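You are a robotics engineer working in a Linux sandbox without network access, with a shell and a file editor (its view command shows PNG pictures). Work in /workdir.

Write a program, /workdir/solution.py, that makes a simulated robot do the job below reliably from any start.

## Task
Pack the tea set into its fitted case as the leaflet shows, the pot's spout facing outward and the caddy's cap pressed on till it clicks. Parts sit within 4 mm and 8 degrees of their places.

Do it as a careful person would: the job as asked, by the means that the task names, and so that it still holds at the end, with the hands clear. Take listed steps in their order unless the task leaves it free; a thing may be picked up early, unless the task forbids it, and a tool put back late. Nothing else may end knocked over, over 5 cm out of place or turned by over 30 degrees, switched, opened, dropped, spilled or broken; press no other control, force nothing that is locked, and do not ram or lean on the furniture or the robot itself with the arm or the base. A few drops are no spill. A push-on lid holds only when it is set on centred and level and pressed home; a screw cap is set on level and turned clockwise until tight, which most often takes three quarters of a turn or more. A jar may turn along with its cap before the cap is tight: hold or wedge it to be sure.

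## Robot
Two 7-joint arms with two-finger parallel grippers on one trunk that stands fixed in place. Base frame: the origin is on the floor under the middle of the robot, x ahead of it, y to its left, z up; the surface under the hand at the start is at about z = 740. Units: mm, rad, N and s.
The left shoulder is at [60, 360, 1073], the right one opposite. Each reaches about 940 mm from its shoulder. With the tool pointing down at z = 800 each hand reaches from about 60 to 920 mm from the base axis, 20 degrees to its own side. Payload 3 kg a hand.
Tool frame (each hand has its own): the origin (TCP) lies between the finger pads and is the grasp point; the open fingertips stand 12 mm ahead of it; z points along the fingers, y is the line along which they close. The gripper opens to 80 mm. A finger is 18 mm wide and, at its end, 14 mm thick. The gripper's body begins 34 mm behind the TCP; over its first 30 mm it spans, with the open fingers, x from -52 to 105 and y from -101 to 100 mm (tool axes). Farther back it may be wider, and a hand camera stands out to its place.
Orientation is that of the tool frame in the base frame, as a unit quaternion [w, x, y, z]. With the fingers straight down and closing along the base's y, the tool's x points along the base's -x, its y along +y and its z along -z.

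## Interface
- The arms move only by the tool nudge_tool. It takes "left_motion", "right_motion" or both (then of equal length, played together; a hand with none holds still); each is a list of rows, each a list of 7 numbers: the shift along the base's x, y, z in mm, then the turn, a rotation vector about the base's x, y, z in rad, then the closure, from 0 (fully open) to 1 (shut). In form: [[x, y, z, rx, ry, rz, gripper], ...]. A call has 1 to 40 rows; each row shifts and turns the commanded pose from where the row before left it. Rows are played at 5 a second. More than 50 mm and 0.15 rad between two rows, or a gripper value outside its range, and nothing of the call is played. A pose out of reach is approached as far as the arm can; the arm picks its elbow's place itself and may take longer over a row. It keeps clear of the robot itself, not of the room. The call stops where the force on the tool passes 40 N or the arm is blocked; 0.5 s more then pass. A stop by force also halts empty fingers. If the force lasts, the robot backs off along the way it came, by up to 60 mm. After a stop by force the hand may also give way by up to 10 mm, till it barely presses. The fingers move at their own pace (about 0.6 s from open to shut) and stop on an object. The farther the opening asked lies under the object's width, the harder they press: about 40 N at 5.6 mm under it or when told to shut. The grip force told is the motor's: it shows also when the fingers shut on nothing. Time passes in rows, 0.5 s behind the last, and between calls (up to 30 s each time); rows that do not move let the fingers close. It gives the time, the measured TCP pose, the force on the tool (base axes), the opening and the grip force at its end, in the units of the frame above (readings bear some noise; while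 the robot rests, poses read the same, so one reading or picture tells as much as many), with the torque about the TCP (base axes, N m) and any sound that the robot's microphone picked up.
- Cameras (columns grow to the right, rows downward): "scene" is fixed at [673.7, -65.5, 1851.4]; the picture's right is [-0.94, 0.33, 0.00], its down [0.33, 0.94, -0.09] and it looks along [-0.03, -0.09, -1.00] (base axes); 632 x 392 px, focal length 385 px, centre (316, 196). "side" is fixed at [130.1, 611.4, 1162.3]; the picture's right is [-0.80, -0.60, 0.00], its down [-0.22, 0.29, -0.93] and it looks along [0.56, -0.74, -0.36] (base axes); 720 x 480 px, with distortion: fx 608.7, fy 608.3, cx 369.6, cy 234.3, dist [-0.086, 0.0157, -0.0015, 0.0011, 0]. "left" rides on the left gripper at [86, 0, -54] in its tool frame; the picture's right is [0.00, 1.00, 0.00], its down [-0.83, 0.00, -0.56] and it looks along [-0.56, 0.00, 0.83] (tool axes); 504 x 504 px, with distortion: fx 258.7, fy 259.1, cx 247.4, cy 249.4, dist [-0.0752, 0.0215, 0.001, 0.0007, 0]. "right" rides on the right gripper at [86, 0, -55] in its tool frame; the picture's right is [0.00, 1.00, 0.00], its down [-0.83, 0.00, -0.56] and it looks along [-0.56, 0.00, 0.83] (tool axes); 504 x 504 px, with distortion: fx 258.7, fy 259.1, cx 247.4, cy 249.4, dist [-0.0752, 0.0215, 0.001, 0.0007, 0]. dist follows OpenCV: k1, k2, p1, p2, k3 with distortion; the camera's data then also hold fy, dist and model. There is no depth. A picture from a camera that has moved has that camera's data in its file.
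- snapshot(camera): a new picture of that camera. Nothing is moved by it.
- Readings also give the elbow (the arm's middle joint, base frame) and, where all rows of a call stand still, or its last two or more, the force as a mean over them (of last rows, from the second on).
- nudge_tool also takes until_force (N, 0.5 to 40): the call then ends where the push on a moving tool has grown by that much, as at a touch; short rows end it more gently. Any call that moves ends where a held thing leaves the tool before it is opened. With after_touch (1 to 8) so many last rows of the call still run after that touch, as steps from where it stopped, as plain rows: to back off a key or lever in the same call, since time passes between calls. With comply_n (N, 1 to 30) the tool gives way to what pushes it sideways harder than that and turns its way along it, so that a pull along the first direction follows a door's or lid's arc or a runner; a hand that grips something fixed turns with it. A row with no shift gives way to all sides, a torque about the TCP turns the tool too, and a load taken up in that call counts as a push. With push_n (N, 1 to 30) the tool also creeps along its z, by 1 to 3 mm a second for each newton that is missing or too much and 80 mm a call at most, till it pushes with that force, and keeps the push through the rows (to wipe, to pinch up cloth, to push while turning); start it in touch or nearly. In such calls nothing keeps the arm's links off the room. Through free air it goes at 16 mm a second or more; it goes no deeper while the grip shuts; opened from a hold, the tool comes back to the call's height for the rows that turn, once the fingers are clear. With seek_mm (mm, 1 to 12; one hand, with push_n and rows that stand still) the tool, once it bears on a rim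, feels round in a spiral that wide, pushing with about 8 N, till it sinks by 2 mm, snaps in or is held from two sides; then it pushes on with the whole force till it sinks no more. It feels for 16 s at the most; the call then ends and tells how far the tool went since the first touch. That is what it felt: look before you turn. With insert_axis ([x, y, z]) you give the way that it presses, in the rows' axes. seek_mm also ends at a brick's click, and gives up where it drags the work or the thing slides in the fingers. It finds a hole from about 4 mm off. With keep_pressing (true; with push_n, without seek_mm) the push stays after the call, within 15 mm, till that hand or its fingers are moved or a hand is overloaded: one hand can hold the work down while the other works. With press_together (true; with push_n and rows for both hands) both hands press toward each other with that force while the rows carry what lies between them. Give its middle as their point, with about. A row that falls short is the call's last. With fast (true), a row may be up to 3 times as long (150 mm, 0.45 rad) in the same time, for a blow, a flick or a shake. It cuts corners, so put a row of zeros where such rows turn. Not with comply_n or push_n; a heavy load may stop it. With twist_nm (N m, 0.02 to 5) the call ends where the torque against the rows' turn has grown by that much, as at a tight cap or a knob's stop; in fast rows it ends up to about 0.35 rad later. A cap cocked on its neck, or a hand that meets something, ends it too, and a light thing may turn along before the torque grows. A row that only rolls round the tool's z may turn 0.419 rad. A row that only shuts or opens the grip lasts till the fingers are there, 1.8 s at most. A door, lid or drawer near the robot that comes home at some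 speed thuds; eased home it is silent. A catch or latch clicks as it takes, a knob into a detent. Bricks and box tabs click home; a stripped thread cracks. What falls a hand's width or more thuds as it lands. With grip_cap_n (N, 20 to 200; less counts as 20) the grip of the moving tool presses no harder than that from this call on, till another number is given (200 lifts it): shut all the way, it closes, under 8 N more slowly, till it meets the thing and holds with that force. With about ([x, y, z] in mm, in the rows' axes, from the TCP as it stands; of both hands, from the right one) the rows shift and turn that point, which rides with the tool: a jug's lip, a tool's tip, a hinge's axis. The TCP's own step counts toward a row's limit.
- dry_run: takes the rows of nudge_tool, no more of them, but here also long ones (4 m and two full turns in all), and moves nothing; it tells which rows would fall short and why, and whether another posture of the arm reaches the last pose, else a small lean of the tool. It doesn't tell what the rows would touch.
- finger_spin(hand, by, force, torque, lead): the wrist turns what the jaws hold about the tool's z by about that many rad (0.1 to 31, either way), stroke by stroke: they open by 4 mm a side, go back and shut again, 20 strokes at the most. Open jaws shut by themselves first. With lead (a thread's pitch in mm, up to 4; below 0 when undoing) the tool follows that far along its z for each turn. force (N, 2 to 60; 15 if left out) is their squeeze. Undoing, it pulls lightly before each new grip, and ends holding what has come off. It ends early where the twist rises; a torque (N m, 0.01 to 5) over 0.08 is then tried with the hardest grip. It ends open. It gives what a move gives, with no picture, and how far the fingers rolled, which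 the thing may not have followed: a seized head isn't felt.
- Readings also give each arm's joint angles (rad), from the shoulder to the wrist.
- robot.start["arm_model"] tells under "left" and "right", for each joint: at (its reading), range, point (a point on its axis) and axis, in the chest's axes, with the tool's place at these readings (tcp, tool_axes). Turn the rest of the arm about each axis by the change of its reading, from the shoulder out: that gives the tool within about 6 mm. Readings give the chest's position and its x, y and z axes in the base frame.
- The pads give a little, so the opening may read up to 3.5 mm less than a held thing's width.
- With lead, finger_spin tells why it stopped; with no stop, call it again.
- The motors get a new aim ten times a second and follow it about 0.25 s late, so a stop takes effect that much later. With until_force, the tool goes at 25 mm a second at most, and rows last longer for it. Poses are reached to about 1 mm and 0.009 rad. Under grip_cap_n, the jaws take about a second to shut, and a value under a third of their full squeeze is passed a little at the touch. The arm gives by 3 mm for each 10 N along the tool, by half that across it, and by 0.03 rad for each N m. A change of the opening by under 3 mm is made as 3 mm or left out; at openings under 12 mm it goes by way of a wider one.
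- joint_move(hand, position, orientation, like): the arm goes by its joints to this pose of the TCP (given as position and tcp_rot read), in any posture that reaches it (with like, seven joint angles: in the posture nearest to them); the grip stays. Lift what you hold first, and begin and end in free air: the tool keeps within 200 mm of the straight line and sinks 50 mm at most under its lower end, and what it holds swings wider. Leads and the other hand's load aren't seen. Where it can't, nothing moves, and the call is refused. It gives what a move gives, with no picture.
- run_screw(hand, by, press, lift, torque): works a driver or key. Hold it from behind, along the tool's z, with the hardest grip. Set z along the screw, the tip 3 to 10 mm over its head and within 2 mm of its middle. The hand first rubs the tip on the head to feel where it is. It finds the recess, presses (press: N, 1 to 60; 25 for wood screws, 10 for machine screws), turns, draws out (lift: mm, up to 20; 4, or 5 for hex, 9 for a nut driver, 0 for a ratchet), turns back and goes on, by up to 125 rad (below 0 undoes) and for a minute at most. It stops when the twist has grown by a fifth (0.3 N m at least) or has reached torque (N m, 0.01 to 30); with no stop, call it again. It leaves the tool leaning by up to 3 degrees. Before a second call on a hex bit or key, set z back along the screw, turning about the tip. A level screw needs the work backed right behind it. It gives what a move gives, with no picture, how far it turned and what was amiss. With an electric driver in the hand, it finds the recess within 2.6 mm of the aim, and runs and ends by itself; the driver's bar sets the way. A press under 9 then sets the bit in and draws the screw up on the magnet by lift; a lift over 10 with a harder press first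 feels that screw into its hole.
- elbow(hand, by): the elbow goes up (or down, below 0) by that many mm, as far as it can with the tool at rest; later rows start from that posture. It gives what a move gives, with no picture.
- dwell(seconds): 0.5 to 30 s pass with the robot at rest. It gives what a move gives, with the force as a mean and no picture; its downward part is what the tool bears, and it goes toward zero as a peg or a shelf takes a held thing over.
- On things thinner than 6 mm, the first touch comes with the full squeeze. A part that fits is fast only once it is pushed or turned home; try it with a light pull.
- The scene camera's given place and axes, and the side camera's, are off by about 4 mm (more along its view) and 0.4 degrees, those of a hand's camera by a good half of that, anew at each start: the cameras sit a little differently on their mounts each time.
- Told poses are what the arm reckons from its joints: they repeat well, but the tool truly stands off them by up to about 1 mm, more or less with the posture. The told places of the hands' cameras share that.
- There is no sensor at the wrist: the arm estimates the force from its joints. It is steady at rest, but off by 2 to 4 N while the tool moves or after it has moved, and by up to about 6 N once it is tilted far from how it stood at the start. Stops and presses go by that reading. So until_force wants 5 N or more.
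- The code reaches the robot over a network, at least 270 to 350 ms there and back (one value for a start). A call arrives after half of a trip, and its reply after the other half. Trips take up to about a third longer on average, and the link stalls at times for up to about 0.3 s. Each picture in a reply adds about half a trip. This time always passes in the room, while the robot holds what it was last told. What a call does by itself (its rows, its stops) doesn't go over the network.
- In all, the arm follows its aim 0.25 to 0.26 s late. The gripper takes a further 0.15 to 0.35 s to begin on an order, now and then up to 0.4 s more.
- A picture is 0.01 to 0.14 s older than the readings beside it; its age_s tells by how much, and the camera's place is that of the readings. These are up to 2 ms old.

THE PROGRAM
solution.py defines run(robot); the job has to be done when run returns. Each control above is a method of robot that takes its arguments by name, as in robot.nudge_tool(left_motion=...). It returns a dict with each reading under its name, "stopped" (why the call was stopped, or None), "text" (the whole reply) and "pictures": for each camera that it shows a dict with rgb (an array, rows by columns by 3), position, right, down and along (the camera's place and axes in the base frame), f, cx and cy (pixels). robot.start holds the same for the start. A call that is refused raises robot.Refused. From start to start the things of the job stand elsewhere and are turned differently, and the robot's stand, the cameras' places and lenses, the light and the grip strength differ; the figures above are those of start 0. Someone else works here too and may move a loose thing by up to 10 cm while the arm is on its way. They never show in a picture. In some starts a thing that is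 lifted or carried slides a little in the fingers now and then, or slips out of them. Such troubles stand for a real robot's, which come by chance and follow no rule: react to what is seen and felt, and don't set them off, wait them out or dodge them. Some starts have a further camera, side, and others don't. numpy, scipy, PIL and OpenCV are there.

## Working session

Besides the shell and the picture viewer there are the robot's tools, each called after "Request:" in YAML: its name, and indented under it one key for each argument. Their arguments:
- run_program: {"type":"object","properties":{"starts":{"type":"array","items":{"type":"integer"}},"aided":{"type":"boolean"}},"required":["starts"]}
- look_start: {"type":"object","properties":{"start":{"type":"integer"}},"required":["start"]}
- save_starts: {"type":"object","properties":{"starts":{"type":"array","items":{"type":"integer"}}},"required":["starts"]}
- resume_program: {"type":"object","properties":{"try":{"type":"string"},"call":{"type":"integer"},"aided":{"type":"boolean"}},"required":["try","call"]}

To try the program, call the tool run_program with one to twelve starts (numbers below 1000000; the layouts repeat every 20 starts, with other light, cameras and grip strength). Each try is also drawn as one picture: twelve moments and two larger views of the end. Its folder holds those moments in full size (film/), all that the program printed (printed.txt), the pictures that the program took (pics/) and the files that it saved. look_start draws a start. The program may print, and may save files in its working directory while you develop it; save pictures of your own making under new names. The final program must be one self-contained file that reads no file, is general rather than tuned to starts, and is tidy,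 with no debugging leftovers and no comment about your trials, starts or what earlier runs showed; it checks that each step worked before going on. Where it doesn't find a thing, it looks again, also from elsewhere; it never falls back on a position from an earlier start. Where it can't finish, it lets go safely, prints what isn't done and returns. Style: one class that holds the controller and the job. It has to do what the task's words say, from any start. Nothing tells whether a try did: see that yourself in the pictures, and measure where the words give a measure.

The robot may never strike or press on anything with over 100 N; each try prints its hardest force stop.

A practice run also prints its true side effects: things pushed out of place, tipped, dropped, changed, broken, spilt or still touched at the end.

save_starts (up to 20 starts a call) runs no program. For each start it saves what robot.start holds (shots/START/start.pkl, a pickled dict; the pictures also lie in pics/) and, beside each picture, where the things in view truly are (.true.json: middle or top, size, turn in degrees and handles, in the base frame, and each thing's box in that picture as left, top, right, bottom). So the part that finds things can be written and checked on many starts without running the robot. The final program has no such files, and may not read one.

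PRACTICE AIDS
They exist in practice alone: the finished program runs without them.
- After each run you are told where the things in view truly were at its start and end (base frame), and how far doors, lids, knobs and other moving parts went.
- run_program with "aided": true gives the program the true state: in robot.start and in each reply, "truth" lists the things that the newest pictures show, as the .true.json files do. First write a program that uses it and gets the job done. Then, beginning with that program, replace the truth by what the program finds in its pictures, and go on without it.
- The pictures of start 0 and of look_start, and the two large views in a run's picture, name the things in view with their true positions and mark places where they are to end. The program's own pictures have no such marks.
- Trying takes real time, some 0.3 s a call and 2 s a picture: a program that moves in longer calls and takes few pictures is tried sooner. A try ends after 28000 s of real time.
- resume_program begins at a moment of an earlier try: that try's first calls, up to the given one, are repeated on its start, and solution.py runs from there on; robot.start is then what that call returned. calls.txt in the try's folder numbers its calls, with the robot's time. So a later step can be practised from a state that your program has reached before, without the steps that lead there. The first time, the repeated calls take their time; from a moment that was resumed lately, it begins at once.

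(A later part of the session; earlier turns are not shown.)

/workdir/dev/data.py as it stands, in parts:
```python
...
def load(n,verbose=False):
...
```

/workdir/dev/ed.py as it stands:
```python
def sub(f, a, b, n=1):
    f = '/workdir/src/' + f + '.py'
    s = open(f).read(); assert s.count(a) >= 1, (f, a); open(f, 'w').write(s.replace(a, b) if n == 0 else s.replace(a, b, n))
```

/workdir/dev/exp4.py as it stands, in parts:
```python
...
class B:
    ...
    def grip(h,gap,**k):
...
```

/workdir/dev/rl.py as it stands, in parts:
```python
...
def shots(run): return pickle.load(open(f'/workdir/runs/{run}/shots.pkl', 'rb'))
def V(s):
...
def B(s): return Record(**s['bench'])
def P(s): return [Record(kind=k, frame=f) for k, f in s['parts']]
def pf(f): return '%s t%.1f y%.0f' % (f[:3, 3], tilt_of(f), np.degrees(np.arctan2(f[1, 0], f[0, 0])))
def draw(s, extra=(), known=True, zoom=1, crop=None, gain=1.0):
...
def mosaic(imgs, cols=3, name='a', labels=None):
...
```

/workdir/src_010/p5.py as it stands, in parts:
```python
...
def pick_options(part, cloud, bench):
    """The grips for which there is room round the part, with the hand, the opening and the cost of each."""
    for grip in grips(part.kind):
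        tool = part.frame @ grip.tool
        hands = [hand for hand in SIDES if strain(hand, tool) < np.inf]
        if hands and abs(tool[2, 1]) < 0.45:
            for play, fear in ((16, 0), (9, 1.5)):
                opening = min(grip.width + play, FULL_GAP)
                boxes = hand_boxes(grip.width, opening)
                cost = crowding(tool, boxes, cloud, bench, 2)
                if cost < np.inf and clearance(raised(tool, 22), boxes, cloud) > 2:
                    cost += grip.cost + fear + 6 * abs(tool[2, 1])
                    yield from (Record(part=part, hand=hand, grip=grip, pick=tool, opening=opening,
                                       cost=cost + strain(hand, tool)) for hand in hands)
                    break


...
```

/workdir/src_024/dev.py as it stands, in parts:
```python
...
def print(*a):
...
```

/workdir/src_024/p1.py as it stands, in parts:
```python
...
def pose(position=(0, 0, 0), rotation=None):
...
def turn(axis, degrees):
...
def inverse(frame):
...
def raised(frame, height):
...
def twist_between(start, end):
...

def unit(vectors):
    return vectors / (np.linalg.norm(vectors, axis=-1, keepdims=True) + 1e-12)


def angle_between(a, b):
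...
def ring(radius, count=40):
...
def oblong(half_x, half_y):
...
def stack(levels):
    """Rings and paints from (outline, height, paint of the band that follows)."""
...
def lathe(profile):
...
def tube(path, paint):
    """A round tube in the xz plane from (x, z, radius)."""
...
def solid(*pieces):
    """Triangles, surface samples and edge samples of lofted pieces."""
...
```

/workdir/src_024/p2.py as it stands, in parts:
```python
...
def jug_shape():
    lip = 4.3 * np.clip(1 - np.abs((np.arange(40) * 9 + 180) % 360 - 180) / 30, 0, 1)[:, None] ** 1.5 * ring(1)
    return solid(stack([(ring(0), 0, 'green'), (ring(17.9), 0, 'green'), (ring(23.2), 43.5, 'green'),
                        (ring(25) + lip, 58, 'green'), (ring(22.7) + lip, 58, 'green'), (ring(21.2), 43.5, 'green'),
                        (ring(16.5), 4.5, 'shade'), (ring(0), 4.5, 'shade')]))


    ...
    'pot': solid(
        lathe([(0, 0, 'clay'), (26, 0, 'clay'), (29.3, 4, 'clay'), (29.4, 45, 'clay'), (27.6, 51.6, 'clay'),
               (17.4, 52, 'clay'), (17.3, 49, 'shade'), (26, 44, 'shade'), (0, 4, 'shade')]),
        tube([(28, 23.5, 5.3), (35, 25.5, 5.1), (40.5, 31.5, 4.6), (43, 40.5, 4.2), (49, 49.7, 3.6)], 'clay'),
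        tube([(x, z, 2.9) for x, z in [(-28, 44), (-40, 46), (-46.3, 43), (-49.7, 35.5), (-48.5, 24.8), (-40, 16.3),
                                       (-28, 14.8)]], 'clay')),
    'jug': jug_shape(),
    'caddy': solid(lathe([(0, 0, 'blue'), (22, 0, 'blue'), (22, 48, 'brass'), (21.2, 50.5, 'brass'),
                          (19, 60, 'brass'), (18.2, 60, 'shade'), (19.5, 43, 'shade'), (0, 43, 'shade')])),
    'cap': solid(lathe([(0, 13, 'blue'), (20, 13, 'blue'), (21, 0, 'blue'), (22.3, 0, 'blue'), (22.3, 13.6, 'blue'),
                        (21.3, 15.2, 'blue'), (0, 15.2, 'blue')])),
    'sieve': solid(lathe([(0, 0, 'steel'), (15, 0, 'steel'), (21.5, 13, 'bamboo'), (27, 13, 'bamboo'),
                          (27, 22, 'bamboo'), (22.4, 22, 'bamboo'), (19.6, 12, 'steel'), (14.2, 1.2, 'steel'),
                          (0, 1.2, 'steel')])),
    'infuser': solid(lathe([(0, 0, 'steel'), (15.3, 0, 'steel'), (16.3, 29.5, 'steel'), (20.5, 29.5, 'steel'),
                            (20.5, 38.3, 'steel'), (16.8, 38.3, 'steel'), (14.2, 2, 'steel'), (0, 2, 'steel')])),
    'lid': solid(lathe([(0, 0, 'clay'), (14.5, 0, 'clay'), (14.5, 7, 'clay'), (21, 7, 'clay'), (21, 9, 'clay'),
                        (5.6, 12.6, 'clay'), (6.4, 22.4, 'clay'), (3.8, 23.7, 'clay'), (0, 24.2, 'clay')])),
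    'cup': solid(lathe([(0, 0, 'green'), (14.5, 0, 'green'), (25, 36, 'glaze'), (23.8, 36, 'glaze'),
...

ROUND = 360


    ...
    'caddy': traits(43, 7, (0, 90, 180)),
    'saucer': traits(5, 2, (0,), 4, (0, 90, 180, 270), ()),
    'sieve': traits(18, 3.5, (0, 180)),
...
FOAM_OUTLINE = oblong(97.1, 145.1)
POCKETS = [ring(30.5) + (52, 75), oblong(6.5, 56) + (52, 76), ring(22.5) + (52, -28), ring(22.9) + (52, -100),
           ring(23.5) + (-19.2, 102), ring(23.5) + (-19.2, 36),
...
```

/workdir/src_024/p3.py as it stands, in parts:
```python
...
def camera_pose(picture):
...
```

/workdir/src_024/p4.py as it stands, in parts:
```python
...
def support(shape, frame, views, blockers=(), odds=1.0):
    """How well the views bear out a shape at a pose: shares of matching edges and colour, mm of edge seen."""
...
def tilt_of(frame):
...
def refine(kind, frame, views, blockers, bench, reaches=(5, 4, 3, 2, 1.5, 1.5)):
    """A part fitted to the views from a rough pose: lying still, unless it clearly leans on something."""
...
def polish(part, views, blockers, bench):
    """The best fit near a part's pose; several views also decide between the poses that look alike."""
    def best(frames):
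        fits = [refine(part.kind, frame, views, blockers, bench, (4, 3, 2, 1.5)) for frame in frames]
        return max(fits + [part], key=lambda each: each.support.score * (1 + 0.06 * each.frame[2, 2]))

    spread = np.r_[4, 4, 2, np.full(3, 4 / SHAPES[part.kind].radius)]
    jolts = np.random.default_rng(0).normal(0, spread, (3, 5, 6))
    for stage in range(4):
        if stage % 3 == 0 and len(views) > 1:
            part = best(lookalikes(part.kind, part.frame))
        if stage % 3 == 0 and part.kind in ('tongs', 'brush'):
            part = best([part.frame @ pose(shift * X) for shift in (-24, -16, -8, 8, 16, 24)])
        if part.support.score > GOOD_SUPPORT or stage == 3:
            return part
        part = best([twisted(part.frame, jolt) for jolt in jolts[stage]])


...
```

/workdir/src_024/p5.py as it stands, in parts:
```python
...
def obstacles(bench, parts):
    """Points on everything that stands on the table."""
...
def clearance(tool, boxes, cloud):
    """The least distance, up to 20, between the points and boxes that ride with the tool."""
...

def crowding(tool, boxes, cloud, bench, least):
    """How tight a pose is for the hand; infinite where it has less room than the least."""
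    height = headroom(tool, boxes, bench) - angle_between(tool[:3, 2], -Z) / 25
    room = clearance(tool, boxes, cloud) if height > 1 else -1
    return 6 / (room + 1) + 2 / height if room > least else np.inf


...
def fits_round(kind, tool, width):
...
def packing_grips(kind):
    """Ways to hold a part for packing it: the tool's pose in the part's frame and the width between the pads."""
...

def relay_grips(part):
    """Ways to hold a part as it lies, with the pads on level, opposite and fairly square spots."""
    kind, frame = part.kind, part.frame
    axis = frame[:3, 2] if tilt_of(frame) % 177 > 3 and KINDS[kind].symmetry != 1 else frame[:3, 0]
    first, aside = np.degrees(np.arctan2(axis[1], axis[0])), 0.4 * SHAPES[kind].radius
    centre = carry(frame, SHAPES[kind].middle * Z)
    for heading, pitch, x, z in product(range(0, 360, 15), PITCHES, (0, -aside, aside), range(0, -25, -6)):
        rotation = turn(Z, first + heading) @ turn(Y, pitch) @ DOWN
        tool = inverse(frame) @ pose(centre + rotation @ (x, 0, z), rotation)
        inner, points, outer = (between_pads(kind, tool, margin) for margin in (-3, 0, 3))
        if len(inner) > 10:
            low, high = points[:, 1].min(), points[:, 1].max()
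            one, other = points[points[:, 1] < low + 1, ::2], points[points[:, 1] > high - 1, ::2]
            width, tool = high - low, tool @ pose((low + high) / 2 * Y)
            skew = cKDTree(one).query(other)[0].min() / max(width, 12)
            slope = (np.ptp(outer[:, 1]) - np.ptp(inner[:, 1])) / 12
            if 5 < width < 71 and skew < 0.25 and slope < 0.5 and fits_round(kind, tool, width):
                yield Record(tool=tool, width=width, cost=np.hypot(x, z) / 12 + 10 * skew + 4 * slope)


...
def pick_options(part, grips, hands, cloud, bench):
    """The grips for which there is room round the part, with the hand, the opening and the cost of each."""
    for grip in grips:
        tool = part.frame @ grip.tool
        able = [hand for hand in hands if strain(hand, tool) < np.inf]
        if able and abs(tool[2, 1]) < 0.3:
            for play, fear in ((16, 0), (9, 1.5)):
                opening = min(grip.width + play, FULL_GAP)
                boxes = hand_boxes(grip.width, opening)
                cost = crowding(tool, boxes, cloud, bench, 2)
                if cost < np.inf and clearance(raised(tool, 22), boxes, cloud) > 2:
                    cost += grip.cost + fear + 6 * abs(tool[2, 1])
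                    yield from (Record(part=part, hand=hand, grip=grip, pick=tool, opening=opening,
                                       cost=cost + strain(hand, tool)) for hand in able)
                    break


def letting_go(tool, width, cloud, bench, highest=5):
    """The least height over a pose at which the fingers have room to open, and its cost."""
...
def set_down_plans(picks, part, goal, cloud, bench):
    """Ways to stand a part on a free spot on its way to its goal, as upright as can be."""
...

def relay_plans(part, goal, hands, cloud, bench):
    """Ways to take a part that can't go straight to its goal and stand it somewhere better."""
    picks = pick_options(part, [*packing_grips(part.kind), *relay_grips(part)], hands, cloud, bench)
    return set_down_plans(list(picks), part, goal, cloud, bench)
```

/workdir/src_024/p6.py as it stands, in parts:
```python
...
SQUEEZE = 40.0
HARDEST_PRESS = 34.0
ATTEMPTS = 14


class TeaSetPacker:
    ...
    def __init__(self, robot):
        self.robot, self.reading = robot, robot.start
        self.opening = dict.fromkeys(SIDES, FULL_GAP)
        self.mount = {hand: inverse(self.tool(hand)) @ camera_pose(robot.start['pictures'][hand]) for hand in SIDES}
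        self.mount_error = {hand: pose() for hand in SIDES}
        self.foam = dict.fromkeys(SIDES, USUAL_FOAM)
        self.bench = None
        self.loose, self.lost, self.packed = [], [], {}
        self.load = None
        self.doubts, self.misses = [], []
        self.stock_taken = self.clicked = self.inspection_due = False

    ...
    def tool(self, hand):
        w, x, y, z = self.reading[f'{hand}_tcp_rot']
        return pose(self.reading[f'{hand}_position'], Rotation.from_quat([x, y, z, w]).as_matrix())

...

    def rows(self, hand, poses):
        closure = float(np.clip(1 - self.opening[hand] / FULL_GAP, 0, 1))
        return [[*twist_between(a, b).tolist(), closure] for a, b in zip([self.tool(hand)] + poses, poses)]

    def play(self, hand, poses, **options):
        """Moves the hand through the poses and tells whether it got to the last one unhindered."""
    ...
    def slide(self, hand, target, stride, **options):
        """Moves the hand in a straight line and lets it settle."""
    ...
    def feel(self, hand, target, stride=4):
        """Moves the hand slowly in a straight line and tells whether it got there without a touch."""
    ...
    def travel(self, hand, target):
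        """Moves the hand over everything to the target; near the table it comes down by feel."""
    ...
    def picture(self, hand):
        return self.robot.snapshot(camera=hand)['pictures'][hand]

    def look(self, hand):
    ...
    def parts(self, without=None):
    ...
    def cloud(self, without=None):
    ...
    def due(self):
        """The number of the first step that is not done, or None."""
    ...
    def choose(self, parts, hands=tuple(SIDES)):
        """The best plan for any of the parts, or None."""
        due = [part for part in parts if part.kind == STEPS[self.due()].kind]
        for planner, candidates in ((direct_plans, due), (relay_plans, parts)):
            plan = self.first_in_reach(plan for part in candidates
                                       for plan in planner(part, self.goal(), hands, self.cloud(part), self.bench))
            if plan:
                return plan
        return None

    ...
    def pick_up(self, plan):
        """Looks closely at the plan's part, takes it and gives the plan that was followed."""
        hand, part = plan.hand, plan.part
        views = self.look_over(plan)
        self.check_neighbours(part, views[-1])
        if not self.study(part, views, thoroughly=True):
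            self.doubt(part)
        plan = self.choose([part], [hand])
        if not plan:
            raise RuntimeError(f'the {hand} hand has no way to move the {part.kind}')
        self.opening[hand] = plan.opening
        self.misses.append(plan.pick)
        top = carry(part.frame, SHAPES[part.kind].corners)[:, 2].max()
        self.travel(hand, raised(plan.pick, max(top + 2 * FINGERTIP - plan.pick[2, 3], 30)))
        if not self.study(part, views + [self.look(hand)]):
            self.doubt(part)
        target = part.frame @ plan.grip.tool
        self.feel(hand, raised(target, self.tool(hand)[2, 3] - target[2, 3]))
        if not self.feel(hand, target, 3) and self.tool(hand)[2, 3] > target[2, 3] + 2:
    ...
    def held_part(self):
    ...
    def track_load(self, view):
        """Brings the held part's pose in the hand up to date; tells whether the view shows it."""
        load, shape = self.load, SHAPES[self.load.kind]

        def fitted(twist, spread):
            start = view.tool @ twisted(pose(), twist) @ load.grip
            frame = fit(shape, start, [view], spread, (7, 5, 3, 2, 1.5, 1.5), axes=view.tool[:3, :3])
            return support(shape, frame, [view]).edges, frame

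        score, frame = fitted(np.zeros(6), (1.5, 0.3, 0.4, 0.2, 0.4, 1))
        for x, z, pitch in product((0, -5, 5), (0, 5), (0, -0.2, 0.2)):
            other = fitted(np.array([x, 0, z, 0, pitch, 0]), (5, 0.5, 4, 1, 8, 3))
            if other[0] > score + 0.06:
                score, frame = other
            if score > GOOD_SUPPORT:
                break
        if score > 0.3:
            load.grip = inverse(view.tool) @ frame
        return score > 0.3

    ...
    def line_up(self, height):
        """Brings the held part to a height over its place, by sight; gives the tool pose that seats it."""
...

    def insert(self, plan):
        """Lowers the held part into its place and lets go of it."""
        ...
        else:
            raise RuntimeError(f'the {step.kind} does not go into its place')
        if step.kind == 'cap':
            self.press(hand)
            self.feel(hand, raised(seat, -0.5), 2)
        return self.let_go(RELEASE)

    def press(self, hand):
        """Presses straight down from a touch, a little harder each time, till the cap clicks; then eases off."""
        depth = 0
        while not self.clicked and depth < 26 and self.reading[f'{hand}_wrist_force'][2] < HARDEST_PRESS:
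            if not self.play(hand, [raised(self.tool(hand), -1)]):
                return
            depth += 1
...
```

```bash
cd /workdir && cat > /tmp/e1.py <<'EOF'
exec(open('/workdir/dev/ed.py').read())
# shapes
sub('p2', """    return solid(stack([(ring(0), 0, 'green'), (ring(17.9), 0, 'green'), (ring(23.2), 43.5, 'green'),
                        (ring(25) + lip, 58, 'green'), (ring(22.7) + lip, 58, 'green'), (ring(21.2), 43.5, 'green'),
                        (ring(16.5), 4.5, 'shade'), (ring(0), 4.5, 'shade')]))""",
"""    return solid(stack([(ring(0), 0, 'green'), (ring(18.7), 0, 'green'), (ring(23.4), 43.5, 'green'),
                        (ring(25.3) + lip, 58, 'green'), (ring(22.5) + lip, 58, 'green'), (ring(21), 43.5, 'green'),
                        (ring(17.3), 5.2, 'shade'), (ring(0), 5.2, 'shade')]))""")
sub('p2', """        lathe([(0, 0, 'clay'), (26, 0, 'clay'), (29.3, 4, 'clay'), (29.4, 45, 'clay'), (27.6, 51.6, 'clay'),
               (17.4, 52, 'clay'), (17.3, 49, 'shade'), (26, 44, 'shade'), (0, 4, 'shade')]),
        tube([(28, 23.5, 5.3), (35, 25.5, 5.1), (40.5, 31.5, 4.6), (43, 40.5, 4.2), (49, 49.7, 3.6)], 'clay'),
        tube([(x, z, 2.9) for x, z in [(-28, 44), (-40, 46), (-46.3, 43), (-49.7, 35.5), (-48.5, 24.8), (-40, 16.3),
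                                       (-28, 14.8)]], 'clay')),""",
"""        lathe([(0, 0, 'clay'), (26, 0, 'clay'), (29.7, 3, 'clay'), (29.6, 45.4, 'clay'), (27.6, 51.3, 'clay'),
               (17.8, 52.3, 'clay'), (17.4, 48.2, 'shade'), (25.7, 43.7, 'shade'), (0, 4, 'shade')]),
        tube([(28.2, 23.2, 5.3), (35.2, 25.2, 5.1), (40.7, 31.2, 4.6), (43.2, 40.2, 4.2), (49.2, 49.4, 3.6)], 'clay'),
        tube([(x, z, 2.9) for x, z in [(-28, 43.7), (-40, 45.7), (-46.3, 42.7), (-49.7, 35.2), (-48.5, 24.5), (-40, 16),
                                       (-28, 14.5)]], 'clay')),""")
sub('p2', """(22, 48, 'brass'), (21.2, 50.5, 'brass'),
                          (19, 60, 'brass'), (18.2, 60, 'shade'), (19.5, 43, 'shade'), (0, 43, 'shade')])),""",
"""(22, 48.2, 'brass'), (21.1, 50.5, 'brass'),
                          (18.6, 60.1, 'brass'), (18.1, 60.1, 'shade'), (19.9, 44.8, 'shade'), (0, 43, 'shade')])),""")
sub('p2', """(15, 0, 'steel'), (21.5, 13, 'bamboo'), (27, 13, 'bamboo'),
                          (27, 22, 'bamboo'), (22.4, 22, 'bamboo'), (19.6, 12, 'steel'), (14.2, 1.2, 'steel'),
                          (0, 1.2, 'steel')])),""", """(15.1, 0, 'steel'), (21.5, 13, 'bamboo'), (27, 13, 'bamboo'),
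                          (27.2, 22.2, 'bamboo'), (22.4, 22.2, 'bamboo'), (19.5, 12.3, 'steel'), (14.3, 1.3, 'steel'),
                          (0, 1.3, 'steel')])),""")
sub('p2', """(15.3, 0, 'steel'), (16.3, 29.5, 'steel'), (20.5, 29.5, 'steel'),
                            (20.5, 38.3, 'steel'), (16.8, 38.3, 'steel'), (14.2, 2, 'steel'), (0, 2, 'steel')])),""",
"""(16.2, 0, 'steel'), (16.9, 29.8, 'steel'), (20.4, 29.8, 'steel'),
                            (20.7, 38.3, 'steel'), (16.8, 38.3, 'steel'), (13.4, 1.6, 'steel'), (0, 1.6, 'steel')])),""")
sub('p2', """(14.5, 0, 'clay'), (14.5, 7, 'clay'), (21, 7, 'clay'), (21, 9, 'clay'),
                        (5.6, 12.6, 'clay'), (6.4, 22.4, 'clay'),""", """(14.8, 0, 'clay'), (14.5, 6.7, 'clay'), (20.8, 6.7, 'clay'), (21.2, 9.1, 'clay'),
                        (5.9, 12.9, 'clay'), (6.6, 22.6, 'clay'),""")
sub('p2', "oblong(6.5, 56) + (52, 76)", "oblong(6.2, 55.3) + (52, 75)")
sub('p2', "4, (0, 90, 180, 270), ()),", "4, (0, 90, 180, 270)),")
# offset
sub('p6', """        self.opening = dict.fromkeys(SIDES, FULL_GAP)
""", """        self.opening = dict.fromkeys(SIDES, FULL_GAP)
        self.offset = {hand: np.zeros(3) for hand in SIDES}
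""")
sub('p6', """        w, x, y, z = self.reading[f'{hand}_tcp_rot']
        return pose(self.reading[f'{hand}_position'], Rotation""", """        w, x, y, z = self.reading[f'{hand}_tcp_rot']
        return pose(self.reading[f'{hand}_position'] + self.offset[hand], Rotation""")
sub('p6', """        return self.robot.snapshot(camera=hand)['pictures'][hand]
""", """        \"\"\"A new picture; from it on, the tool's place is reckoned so as to agree with the camera's.\"\"\"
        picture = self.robot.snapshot(camera=hand)['pictures'][hand]
        self.offset[hand] += (camera_pose(picture) @ inverse(self.mount[hand]) - self.tool(hand))[:3, 3]
        return picture
""")
sub('p6', """    def rows(self""", """    def force(self, hand):
        return np.array(self.reading[f'{hand}_wrist_force'])

    def rows(self""")
sub('p6', """        \"\"\"Presses straight down from a touch, a little harder each time, till the cap clicks; then eases off.\"\"\"
        depth = 0
        while not self.clicked and depth < 26 and self.reading[f'{hand}_wrist_force'][2] < HARDEST_PRESS:
            if not self.play(hand, [raised(self.tool(hand), -1)]):
""", """        \"\"\"Presses down from a touch, ever harder and giving way sideways, till the cap clicks; then eases off.\"\"\"
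        depth, at_touch = 0, self.force(hand)
        while not self.clicked and depth < 26 and self.force(hand)[2] < HARDEST_PRESS:
            aside = SIDEWAYS_GIVE * (self.force(hand) - at_touch)[:2]
            if not self.play(hand, [pose((*aside, -1)) @ self.tool(hand)]):
""")
sub('p6', "HARDEST_PRESS = 34.0\n", "HARDEST_PRESS = 34.0\nSIDEWAYS_GIVE = 0.15\n")
EOF
python3 /tmp/e1.py && cat dev/press_head.py && grep -n "release\|pressed\|  stop" runs/016_start7/log.txt | cut -c1-150 | head -60
```

```text
import numpy as np
def rows(*dz, g=1): return [[0, 0, d, 0, 0, 0, g] if np.isscalar(d) else [*d, 0, 0, 0, g] for d in dz]
LAST = [None]
def show(robot, tag, r, always=True):
    s = robot.snapshot(camera='right')
    T = {t['name'].split()[-1]: (*[int(x) for x in t['centre']], t['tilt'], int(t['yaw'])) for t in s['truth']}
    now = (T.get('sieve'), T.get('jug'), T.get('caddy'))
    if always or now != LAST[0]: print(tag, s.get('time_s'), 'SNAP' if 'snap' in r['text'] else '', r['right_position'], r['right_wrist_force'], 'S', now[0], 'J', now[1], 'C', now[2])
    LAST[0] = now
13: 170.3   release [-0.2 -0.  -0.2  0.  -0.1  0.4] [-0.8, 0.8, 1.7] call 86
28: 223.2   release [ 0.  -0.1  1.1 -0.4  0.  -0. ] [0.2, 1.7, 4.4] call 114
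49: 299.6   release [-0.6 -0.5 -0.  -0.1  0.  -0. ] [0.7, -0.6, 1.6] call 156
66: 364.5   release [ 0.1  0.   1.   0.  -0.1 -0. ] [0.9, 1.1, 3.7] call 190
78: 430.9    stop 218 left stopped in row 10 (left hand): the force on the tool changed by as much as was asked; the commanded pose now lies on the ro
79: 433.7   release [ 62.6 411.6 -39.6  -0.1  -0.2  -0.1] [-0.2, -3.1, -0.9] call 218
93: 481.7   release [ 0.4 -0.3  0.9 -0.1 -0.2 -0.2] [0.4, 0.1, 5.1] call 242
114: 531.1   release [ 0.9  0.3  1.1 -0.1 -0.1  0. ] [-1.2, 0.6, 3.9] call 273
129: 587.9    stop 307 right None [625.8, -149.6, 819.2] [-4.3, -2.3, 16.6] gap 44.2 ['heard: snap']
130: 590.5   pressed True [1.5, 0.6, 3.0]
131: 591.9   release [ 0.2  0.6 -0.3  0.1 -0.2 -0.2] [-0.6, -0.1, 0.6] call 309
155: 672.5   release [-0.1  0.4  0.3 -0.1  0.  -0. ] [0.8, -1.5, 3.0] call 352
170: 731.8   release [-0.1 -0.6 -0.3  0.1 -0.1 -0.3] [-0.2, -1.0, 0.7] call 378
191: 785.5    stop 409 left stopped in row 16 (left hand): the force on the tool changed by as much as was asked; the commanded pose now lies on the r
192: 789.5   release [-0.1 -1.2  0.9  0.2  0.2  0. ] [-1.0, -1.7, -1.0] call 409
207: 843.3   release [-0.2  0.5 -0.   0.2  0.2 -0.2] [-0.2, 0.2, 3.4] call 435
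222: 890.7   release [-0.  -0.4  4.3  0.  -0.3 -0.2] [0.6, 0.2, 0.6] call 461
237: 943.9   release [ 0.5  0.   0.3 -0.   0.1 -0.2] [-1.1, -0.4, 1.7] call 488
252: 989.5   release [ 1.2  0.2 -0.3  0.1  0.1  0.4] [0.9, -2.4, 3.3] call 513
267:1040.5   release [-0.4 -0.1 -0.2  0.2 -0.2  0.1] [1.2, 0.3, 1.4] call 539
291:1128.1    stop 591 right stopped in row 8 (right hand): the force on the tool changed by as much as was asked; the commanded pose now lies on the 
292:1130.5   release [-0.1  0.1  6.2 -0.1  0.2  0. ] [-2.1, -0.4, 1.3] call 591
309:1189.2    stop 627 right stopped in row 3 (right hand): the force on the tool changed by as much as was asked; the commanded pose now lies on the 
312:1194.4    stop 631 right stopped in row 7 (right hand): the force on the tool changed by as much as was asked; the commanded pose now lies on the 
313:1196.7   release [ 0.6 -0.5  6.5  0.3 -0.1  0.2] [0.1, -0.9, 2.4] call 631
```

```bash
cd /workdir && cat > /tmp/e2.py <<'EOF'
exec(open('/workdir/dev/ed.py').read())
s = open('/workdir/src/p6.py').read()
a, b = s.index("    def insert(self, plan):"), s.index("        else:\n            raise RuntimeError(f'the {step.kind} does not go into its place')")
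s = s[:a] + '''    def tipping(self):
        """How far the held part's z has swung since it was last seen."""
        before = self.held_part().frame[:3, 2]
        self.track_load(self.look(self.load.hand))
        return self.held_part().frame[:3, 2] - before

    def insert(self, plan):
        """Lowers the held part into its place and lets go of it; if it catches on the rim, tries a little aside."""
        hand, step = plan.hand, STEPS[self.due()]
        self.travel(hand, raised(plan.place, step.depth + 14))
        shift = np.zeros(3)
        for probe in (0 * X, X, -X, Y, -Y, 0 * X):
            seat = pose(shift) @ self.line_up(step.depth + 4)
            drop, cost = letting_go(seat, self.load.gap + 1, self.cloud(), self.bench, 8)
            if cost == np.inf:
                raise RuntimeError(f'the {step.kind} has slid too far to be put in')
            self.feel(hand, raised(seat, step.depth + 1.5), 1.5)
            self.feel(hand, raised(seat, drop + 1), 2)
            left = self.tool(hand)[2, 3] - seat[2, 3]
            down = left < drop + 3 or step.kind == 'cap' and left < step.depth - 4
            tipping = self.tipping() if step.kind in BARS or not down else np.zeros(3)
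            if np.linalg.norm(tipping) > 0.04:
                shift = shift + 1.5 * unit(tipping * [1, 1, 0])
            elif down:
                break
            else:
                shift = probe
            self.slide(hand, raised(seat, step.depth + 4), 6)
''' + s[b:]
open('/workdir/src/p6.py', 'w').write(s)
sub('p6', "self.feel(hand, raised(seat, -0.5), 2)\n        return self.let_go", "self.feel(hand, raised(seat, 0.5), 2)\n        return self.let_go")
sub('p6', """        load, shape = self.load, SHAPES[self.load.kind]

""", """        load, shape, blockers = self.load, SHAPES[self.load.kind], [(CASE, self.bench.case)]

""")
sub('p6', """(7, 5, 3, 2, 1.5, 1.5), axes=view.tool[:3, :3])
            return support(shape, frame, [view]).edges, frame""", """(7, 5, 3, 2, 1.5, 1.5), blockers, axes=view.tool[:3, :3])
            return support(shape, frame, [view], blockers).edges, frame""")
sub('p2', "ROUND = 360\n", "BARS = ('tongs', 'brush')\nROUND = 360\n")
sub('p4', "part.kind in ('tongs', 'brush')", "part.kind in BARS")
EOF
python3 /tmp/e2.py; grep -n "load\|release\|stop" runs/016_start1/log.txt | sed -n '/^4[6-9][0-9]\|^5[0-2][0-9]/p' | cut -c1-170 | head -30; tail -32 runs/016_start14/log.txt | cut -c1-200
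```

```text
1464.8 PRINT Setback: the saucer can not be moved from where it seems to lie.
1464.8 -- attempt at call 759
1488.4   case #201 True [-0.  -0.1 -0.  -0.  -0.  -0. ]
1488.4   near [517.8 -16.4 799.2] #204 []
1488.4 refound [('saucer', '[519.6 -14.9 795.9] t34.5 y55', 0.77, '| truth d[-0.6  0.3  0.3] t35 y-125.0')] []
1488.4 PRINT Setback: the saucer can not be moved from where it seems to lie.
1488.4 -- attempt at call 772
1504.3   case #205 True [-0.1  0.2  0.1  0.   0.  -0. ]
1504.3   near [517.4 -15.7 799.3] #208 []
1504.3 refound [('saucer', '[519.4 -14.8 796.5] t34.8 y55', 0.76, '| truth d[-0.7  0.4  0.8] t35 y-125.0')] []
1512.1 plan 13 saucer left RELAY [363.4  62.8 749.4] c12.3 lean 0 31 tilt 35 17 w64 open 80 head -10 -45 call 786
1521.4   study #210 True [519.9 -15.7 795.8] t34.6 y55 s0.91 e0.95 | truth d[-0.2 -0.5  0.1] t35 y-125.0
1521.4 PRINT Setback: the left hand has no way to move the saucer.
1521.4 -- attempt at call 791
1521.4 PRINT Setback: the saucer can not be moved from where it seems to lie.
1521.4 -- attempt at call 791
1545.4   case #211 True [ 0.2  0.1 -0.1 -0.  -0.   0. ]
1545.4   near [517.8 -16.5 799.1] #214 []
1545.4 refound [('saucer', '[519.6 -14.7 796. ] t34.3 y54', 0.76, '| truth d[-0.5  0.5  0.4] t35 y-125.0')] []
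1553.6 plan 13 saucer left RELAY [363.4  26.8 749.3] c12.8 lean 20 11 tilt 34 16 w64 open 80 head -10 -45 call 806
1563.4   study #216 True [520.2 -15.5 796.2] t35.0 y55 s0.90 e0.94 | truth d[-0.  -0.3  0.5] t35 y-125.0
1563.4 PRINT Setback: the left hand has no way to move the saucer.
1563.4 -- attempt at call 811
1563.4 PRINT Setback: the saucer can not be moved from where it seems to lie.
1563.4 -- attempt at call 811
1587.3   case #217 True [-0.2 -0.1  0.  -0.   0.   0. ]
1587.3   near [518.  -16.3 799.5] #220 []
1587.3 refound [('saucer', '[519.5 -14.8 796.1] t34.5 y55', 0.78, '| truth d[-0.7  0.4  0.4] t35 y-125.0')] []
1595.4 plan 13 saucer left RELAY [363.4  26.8 749.4] c12.8 lean 20 11 tilt 35 16 w64 open 80 head -10 -45 call 826
1605.2   study #222 True [520.2 -15.5 796.3] t34.9 y55 s0.90 e0.93 | truth d[ 0.  -0.3  0.6] t35 y-125.0
1605.2 PRINT Setback: the left hand has no way to move the saucer.
1613.0 PRINT Not packed: saucer, saucer, tongs, brush.
```

```bash
cd /workdir && cat > /tmp/v.py <<'EOF'
exec(open('/workdir/dev/rl.py').read())
S = shots('016_start14')
c = ([520, -15, 796], 110)
mosaic([draw(S[i], zoom=2, crop=c) for i in (217, 218, 222)], 3)
for k, f in S[222]['parts']: print(k, pf(inverse(S[222]['bench']['case']) @ f))
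EOF
python3 /tmp/v.py
```

```text
caddy [ 52.5 -99.7 -28.7] t0.8 y0
jug [ 52.2 -26.8 -27.8] t0.4 y-90
pot [ 52.2  73.9 -28.3] t0.2 y90
infuser [53.2 73.3 -5.2] t0.7 y-0
lid [53.9 72.5 25.8] t0.2 y0
cap [  51.7 -100.3   20.6] t0.7 y15
sieve [ 51.7 -26.9  18.3] t0.6 y-75
cup [-18.9 100.8 -27.8] t1.5 y1
cup [-19.5  35.2 -27.3] t0.4 y-60
cup [-19.1 101.1 -17.4] t0.3 y-0
cup [-19.   35.7 -17.5] t0.5 y18
saucer [-19.5 -67.4 -28.2] t0.5 y-90
saucer [-20.  -67.9 -19.8] t0.1 y-91
saucer [-227.5  365.4  -46.9] t0.0 y1
brush [-100.5 -330.4  -37.8] t0.0 y-90
tongs [ -56.8 -330.9  -37.8] t0.0 y-90
saucer [-53.9  84.7   9.1] t34.5 y55
```

View /workdir/view/a.jpg

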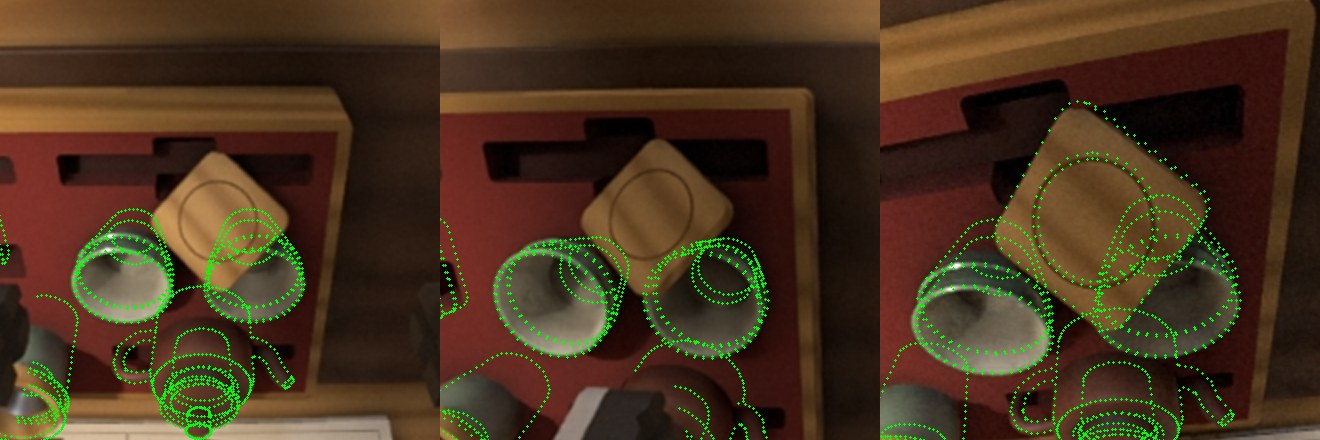

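```bash
cd /workdir && cat > /tmp/e3.py <<'EOF'
exec(open('/workdir/dev/ed.py').read())
sub('p5', '''def relay_grips(part):
    """Ways to hold a part as it lies, with the pads on level, opposite and fairly square spots."""
''', '''def relay_grips(part, rolls, slack):
    """Ways to hold a part as it lies, with the pads on spots that are opposite and square within some slack."""
''')
sub('p5', """    for heading, pitch, x, z in product(range(0, 360, 15), PITCHES, (0, -aside, aside), range(0, -25, -6)):
        rotation = turn(Z, first + heading) @ turn(Y, pitch) @ DOWN
""", """    for heading, roll, pitch, x, z in product(range(0, 360, 15), rolls, PITCHES, (0, -aside, aside), range(0, -25, -6)):
        rotation = turn(Z, first + heading) @ turn(X, roll) @ turn(Y, pitch) @ DOWN
""")
sub('p5', "skew < 0.25 and slope < 0.5 and", "skew < 0.25 * slack and slope < 0.5 * slack and")
sub('p5', """abs(tool[2, 1]) < 0.3:
            for play, fear in ((16, 0), (9, 1.5)):""", """abs(tool[2, 1]) < 0.45:
            for play, least, fear in ((16, 2, 0), (9, 2, 1.5), (5, 0.5, 4)):""")
sub('p5', """cloud, bench, 2)
                if cost < np.inf and clearance(raised(tool, 22), boxes, cloud) > 2:
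                    cost += grip.cost + fear + 6 * abs(tool[2, 1])""", """cloud, bench, least)
                if cost < np.inf and clearance(raised(tool, 22), boxes, cloud) > least:
                    cost += grip.cost + fear + 8 * abs(tool[2, 1])""")
sub('p5', '''def relay_plans(part, goal, hands, cloud, bench):
    """Ways to take a part that can't go straight to its goal and stand it somewhere better."""
    picks = pick_options(part, [*packing_grips(part.kind), *relay_grips(part)], hands, cloud, bench)
    return set_down_plans(list(picks), part, goal, cloud, bench)
''', '''def relay_plans(part, goal, hands, cloud, bench, rolls=(0,), slack=1):
    """Ways to take a part that can't go straight to its goal and stand it somewhere better."""
    picks = pick_options(part, [*packing_grips(part.kind), *relay_grips(part, rolls, slack)], hands, cloud, bench)
    return set_down_plans(list(picks), part, goal, cloud, bench)


def awkward_plans(part, goal, hands, cloud, bench):
    """Ways to get a part out of a spot that leaves no room for a good grip."""
    return relay_plans(part, goal, hands, cloud, bench, (0, -12, 12, -24, 24), 2.2)
''')
sub('p6', "((direct_plans, due), (relay_plans, parts)):", "((direct_plans, due), (relay_plans, parts), (awkward_plans, parts)):")
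sub('p6', """        plan = self.choose([part], [hand])
        if not plan:
            raise RuntimeError(f'the {hand} hand has no way to move the {part.kind}')
""", """        plan = self.choose([part], [hand]) or plan
        if displacement(plan.pick, part.frame @ plan.grip.tool) > 4:
            raise RuntimeError(f'the {hand} hand has no way to move the {part.kind}')
""")
sub('p1', '''def unit(vectors):''', '''def displacement(start, end):
    """How far, at the most, a point of a small part moves between two of its poses."""
    twist = twist_between(start, end)
    return np.linalg.norm(twist[:3]) + 30 * np.linalg.norm(twist[3:])


def unit(vectors):''')
EOF
python3 /tmp/e3.py; cat > /tmp/t.py <<'EOF'
exec(open('/workdir/dev/rl.py').read())
import time
S = shots('016_start14'); s = S[222]; parts = P(s); b = B(s); part = parts[-1]
part.frame = refine('saucer', part.frame, [V(S[221]), V(S[222])], [(SHAPES[p.kind], p.frame) for p in parts[:-1]] + [(CASE, b.case)], b).frame
cloud = obstacles(b, parts[:-1]); goal = b.case @ STEPS[13].frame
for f in (direct_plans, relay_plans, awkward_plans):
    t = time.time(); pl = f(part, goal, tuple(SIDES), cloud, b); print(f.__name__, len(pl), '%.1fs' % (time.time() - t))
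    seen = set()
    for p in pl:
        if id(p.grip) not in seen and len(seen) < 5:
            seen.add(id(p.grip)); print('  ', p.hand, 'c%.1f gc%.1f w%.0f o%.0f roll %.0f lean %.0f tilt %.0f' % (p.cost, p.grip.cost, p.grip.width, p.opening, np.degrees(np.arcsin(p.pick[2, 1])), angle_between(p.pick[:3, 2], -Z), tilt_of(p.goal)), p.grip.tool[:3, 3])
EOF
python3 /tmp/t.py
```

```text
direct_plans 0 0.1s
relay_plans 265 3.1s
   right c14.9 gc3.5 w58 o63 roll 0 lean 30 tilt 0 [-11.8   3.7  17.1]
   left c14.9 gc3.5 w58 o63 roll -0 lean 30 tilt 0 [-11.8   3.7  17.1]
   left c17.0 gc2.5 w64 o69 roll 0 lean 0 tilt 17 [ 3.  -1.7  9. ]
   right c17.4 gc2.5 w64 o69 roll -0 lean 0 tilt 17 [ 3.  -1.7  9. ]
awkward_plans 734 28.5s
   right c9.7 gc1.8 w51 o67 roll -12 lean 23 tilt 6 [15.1 -1.1 13.5]
   left c9.7 gc1.8 w51 o67 roll 12 lean 23 tilt 6 [15.1 -1.1 13.5]
   right c11.4 gc2.4 w52 o68 roll -12 lean 23 tilt 1 [15.7 -0.8 12.6]
   right c11.4 gc4.4 w52 o68 roll -12 lean 32 tilt 1 [14.  -0.5 15.2]
   left c11.4 gc2.4 w52 o68 roll 12 lean 23 tilt 1 [15.7 -0.8 12.6]
```

```bash
cd /workdir && cat > /tmp/e4.py <<'EOF'
exec(open('/workdir/dev/ed.py').read())
sub('p5', '''def relay_grips(part, rolls, slack):
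    """Ways to hold a part as it lies, with the pads on spots that are opposite and square within some slack."""
''', '''def relay_grips(part, rolls):
    """Ways to hold a part as it lies; the more opposite and square the spots under the pads, the better."""
''')
sub('p5', """            if 5 < width < 71 and skew < 0.25 * slack and slope < 0.5 * slack and fits_round(kind, tool, width):
                yield Record(tool=tool, width=width, cost=np.hypot(x, z) / 12 + 10 * skew + 4 * slope)
""", """            if 5 < width < 71 and skew < 0.5 and slope < 1 and fits_round(kind, tool, width):
                shaky = skew > 0.25 or slope > 0.5
                yield Record(tool=tool, width=width, cost=np.hypot(x, z) / 12 + 10 * skew + 4 * slope + 15 * shaky)
""")
s = open('/workdir/src/p5.py').read()
s = s[:s.index('def relay_plans')] + '''def relay_plans(part, goal, hands, cloud, bench):
    """Ways to take a part that can't go straight to its goal and stand it somewhere better."""
    picks = list(pick_options(part, [*packing_grips(part.kind), *relay_grips(part, [0])], hands, cloud, bench))
    if all(pick.cost > 7 for pick in picks):
        picks += pick_options(part, relay_grips(part, [-12, 12, -24, 24]), hands, cloud, bench)
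    return set_down_plans(picks, part, goal, cloud, bench)


'''
open('/workdir/src/p5.py', 'w').write(s)
sub('p6', ", (awkward_plans, parts)):", "):")
EOF
python3 /tmp/e4.py; sed -i 's/, awkward_plans//' /tmp/t.py; python3 /tmp/t.py; grep -h "RELAY" runs/016_start*/log.txt runs/013_start*/log.txt | cut -c1-150 | awk 'NR%2==0' | head -24
```

```text
direct_plans 0 0.1s
relay_plans 697 34.1s
   right c9.7 gc1.8 w51 o67 roll -12 lean 23 tilt 6 [15.1 -1.1 13.5]
   left c9.7 gc1.8 w51 o67 roll 12 lean 23 tilt 6 [15.1 -1.1 13.5]
   right c11.4 gc2.4 w52 o68 roll -12 lean 23 tilt 1 [15.7 -0.8 12.6]
   left c11.4 gc2.4 w52 o68 roll 12 lean 23 tilt 1 [15.7 -0.8 12.6]
   right c11.5 gc2.1 w51 o67 roll -12 lean 12 tilt 6 [20.4 -0.9 13. ]
1000.0 plan 15 tongs right RELAY [ 362.5 -183.9  740.5] c4.9 lean 20 20 tilt 0 0 w14 open 30 head 73 90 call 525
 372.3 plan 4 infuser left RELAY [679.1 535.5 745.9] c12.2 lean 20 38 tilt 82 24 w41 open 57 head -6 -0 call 204
 832.4 plan 10 cup left RELAY [542.9 535.5 739.7] c6.2 lean 20 54 tilt 74 0 w50 open 66 head -62 -45 call 451
1153.6 plan 13 saucer left RELAY [362.9 211.5 739.7] c4.0 lean 0 0 tilt 0 0 w65 open 80 head -51 -45 call 618
1245.7 plan 14 saucer left RELAY [359.9 172.9 765.3] c22.2 lean 30 62 tilt 168 76 w50 open 66 head -94 -135 call 667
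 575.9 plan 6 sieve left RELAY [ 356.6 -121.8  749.9] c17.6 lean 46 62 tilt 147 40 w55 open 71 head -125 -135 call 321
 669.1 plan 6 sieve left RELAY [ 354.9 -125.7  770. ] c24.0 lean 20 62 tilt 180 98 w54 open 70 head -47 -135 call 360
 756.6 plan 6 sieve left RELAY [354.9 -53.7 770. ] c24.4 lean 20 62 tilt 180 98 w54 open 70 head -37 -135 call 398
 859.2 plan 6 sieve left RELAY [351.7  26.  770. ] c25.2 lean 20 62 tilt 180 98 w54 open 70 head -4 -180 call 448
1413.8 plan 13 saucer left RELAY [363.4  26.8 749.4] c12.9 lean 20 11 tilt 35 17 w64 open 80 head -10 -45 call 734
1512.1 plan 13 saucer left RELAY [363.4  62.8 749.4] c12.3 lean 0 31 tilt 35 17 w64 open 80 head -10 -45 call 786
1595.4 plan 13 saucer left RELAY [363.4  26.8 749.4] c12.8 lean 20 11 tilt 35 16 w64 open 80 head -10 -45 call 826
 698.0 plan 6 sieve left RELAY [357.  -60.2 752.7] c16.8 lean 46 54 tilt 148 48 w54 open 70 head -119 -135 call 361
 795.5 plan 6 sieve left RELAY [355.2 -62.1 771. ] c23.9 lean 20 62 tilt 180 98 w54 open 70 head -47 -135 call 400
1375.9 plan 15 tongs right RELAY [ 362.9 -198.4  741.2] c5.7 lean 20 20 tilt 0 0 w14 open 30 head 101 135 call 676
 395.7 plan 4 infuser left RELAY [687.1 435.8 738.1] c6.8 lean 30 52 tilt 82 0 w41 open 57 head -92 -90 call 204
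 900.6 plan 14 saucer left RELAY [362.6 220.8 740.1] c7.0 lean 30 30 tilt 0 0 w50 open 66 head -12 -45 call 470
1323.9 plan 14 saucer left RELAY [362.5 234.2 740.2] c7.0 lean 30 30 tilt 0 0 w50 open 66 head -34 -45 call 717
 361.2 plan 4 infuser left RELAY [400.  203.4 743.7] c10.9 lean 20 54 tilt 82 8 w41 open 57 head -179 -90 call 188
 416.8 plan 4 infuser left RELAY [400.  203.4 743.7] c11.1 lean 20 54 tilt 82 8 w41 open 57 head -181 -90 call 216
 480.5 plan 4 infuser left RELAY [400.  170.  741.6] c11.1 lean 20 62 tilt 82 0 w41 open 57 head -179 -135 call 244
1057.8 plan 13 saucer left RELAY [400.  170.  741.6] c3.8 lean 0 0 tilt 0 0 w50 open 66 head -96 -90 call 535
 968.7 plan 14 saucer left RELAY [461.7 156.5 739.1] c3.8 lean 0 0 tilt 0 0 w50 open 66 head -38 -45 call 513
```

```bash
cd /workdir && grep -l "sieve left RELAY" runs/01*/log.txt; cat > /tmp/t2.py <<'EOF'
exec(open('/workdir/dev/rl.py').read())
import glob
for d in sorted(glob.glob('/workdir/runs/01[0-6]_*')):
    try: S = shots(d.split('/')[-1])
    except Exception: continue
    seen = set()
    for i, s in enumerate(S):
        if s['load']: continue
        for t in s.get('truth') or []:
            k = t['name'].split()[-1]
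            if k in KINDS and t['tilt'] > 25 and (k, round(t['tilt'] / 15)) not in seen and i > 45:
                seen.add((k, round(t['tilt'] / 15))); print(d[-11:], '#%d' % i, k, t['tilt'], end='; ')
    if seen: print()
EOF
python3 /tmp/t2.py
```

```text
runs/016_start14/log.txt
runs/016_start2/log.txt
/010_start2 #123 saucer 43; 
/010_start3 #75 sieve 32; 
/010_start6 #46 infuser 82; /010_start6 #46 cup 74; 
/010_start7 #46 infuser 82; 
/013_start6 #46 infuser 82; /013_start6 #46 cup 74; 
016_start10 #46 infuser 82; 016_start10 #112 cup 74; 
016_start14 #46 cup 74; 016_start14 #81 sieve 33; 016_start14 #97 sieve 147; 016_start14 #106 sieve 180; 016_start14 #179 saucer 35; 
/016_start2 #94 sieve 32; /016_start2 #110 sieve 180; 
/016_start7 #46 infuser 82; 
```

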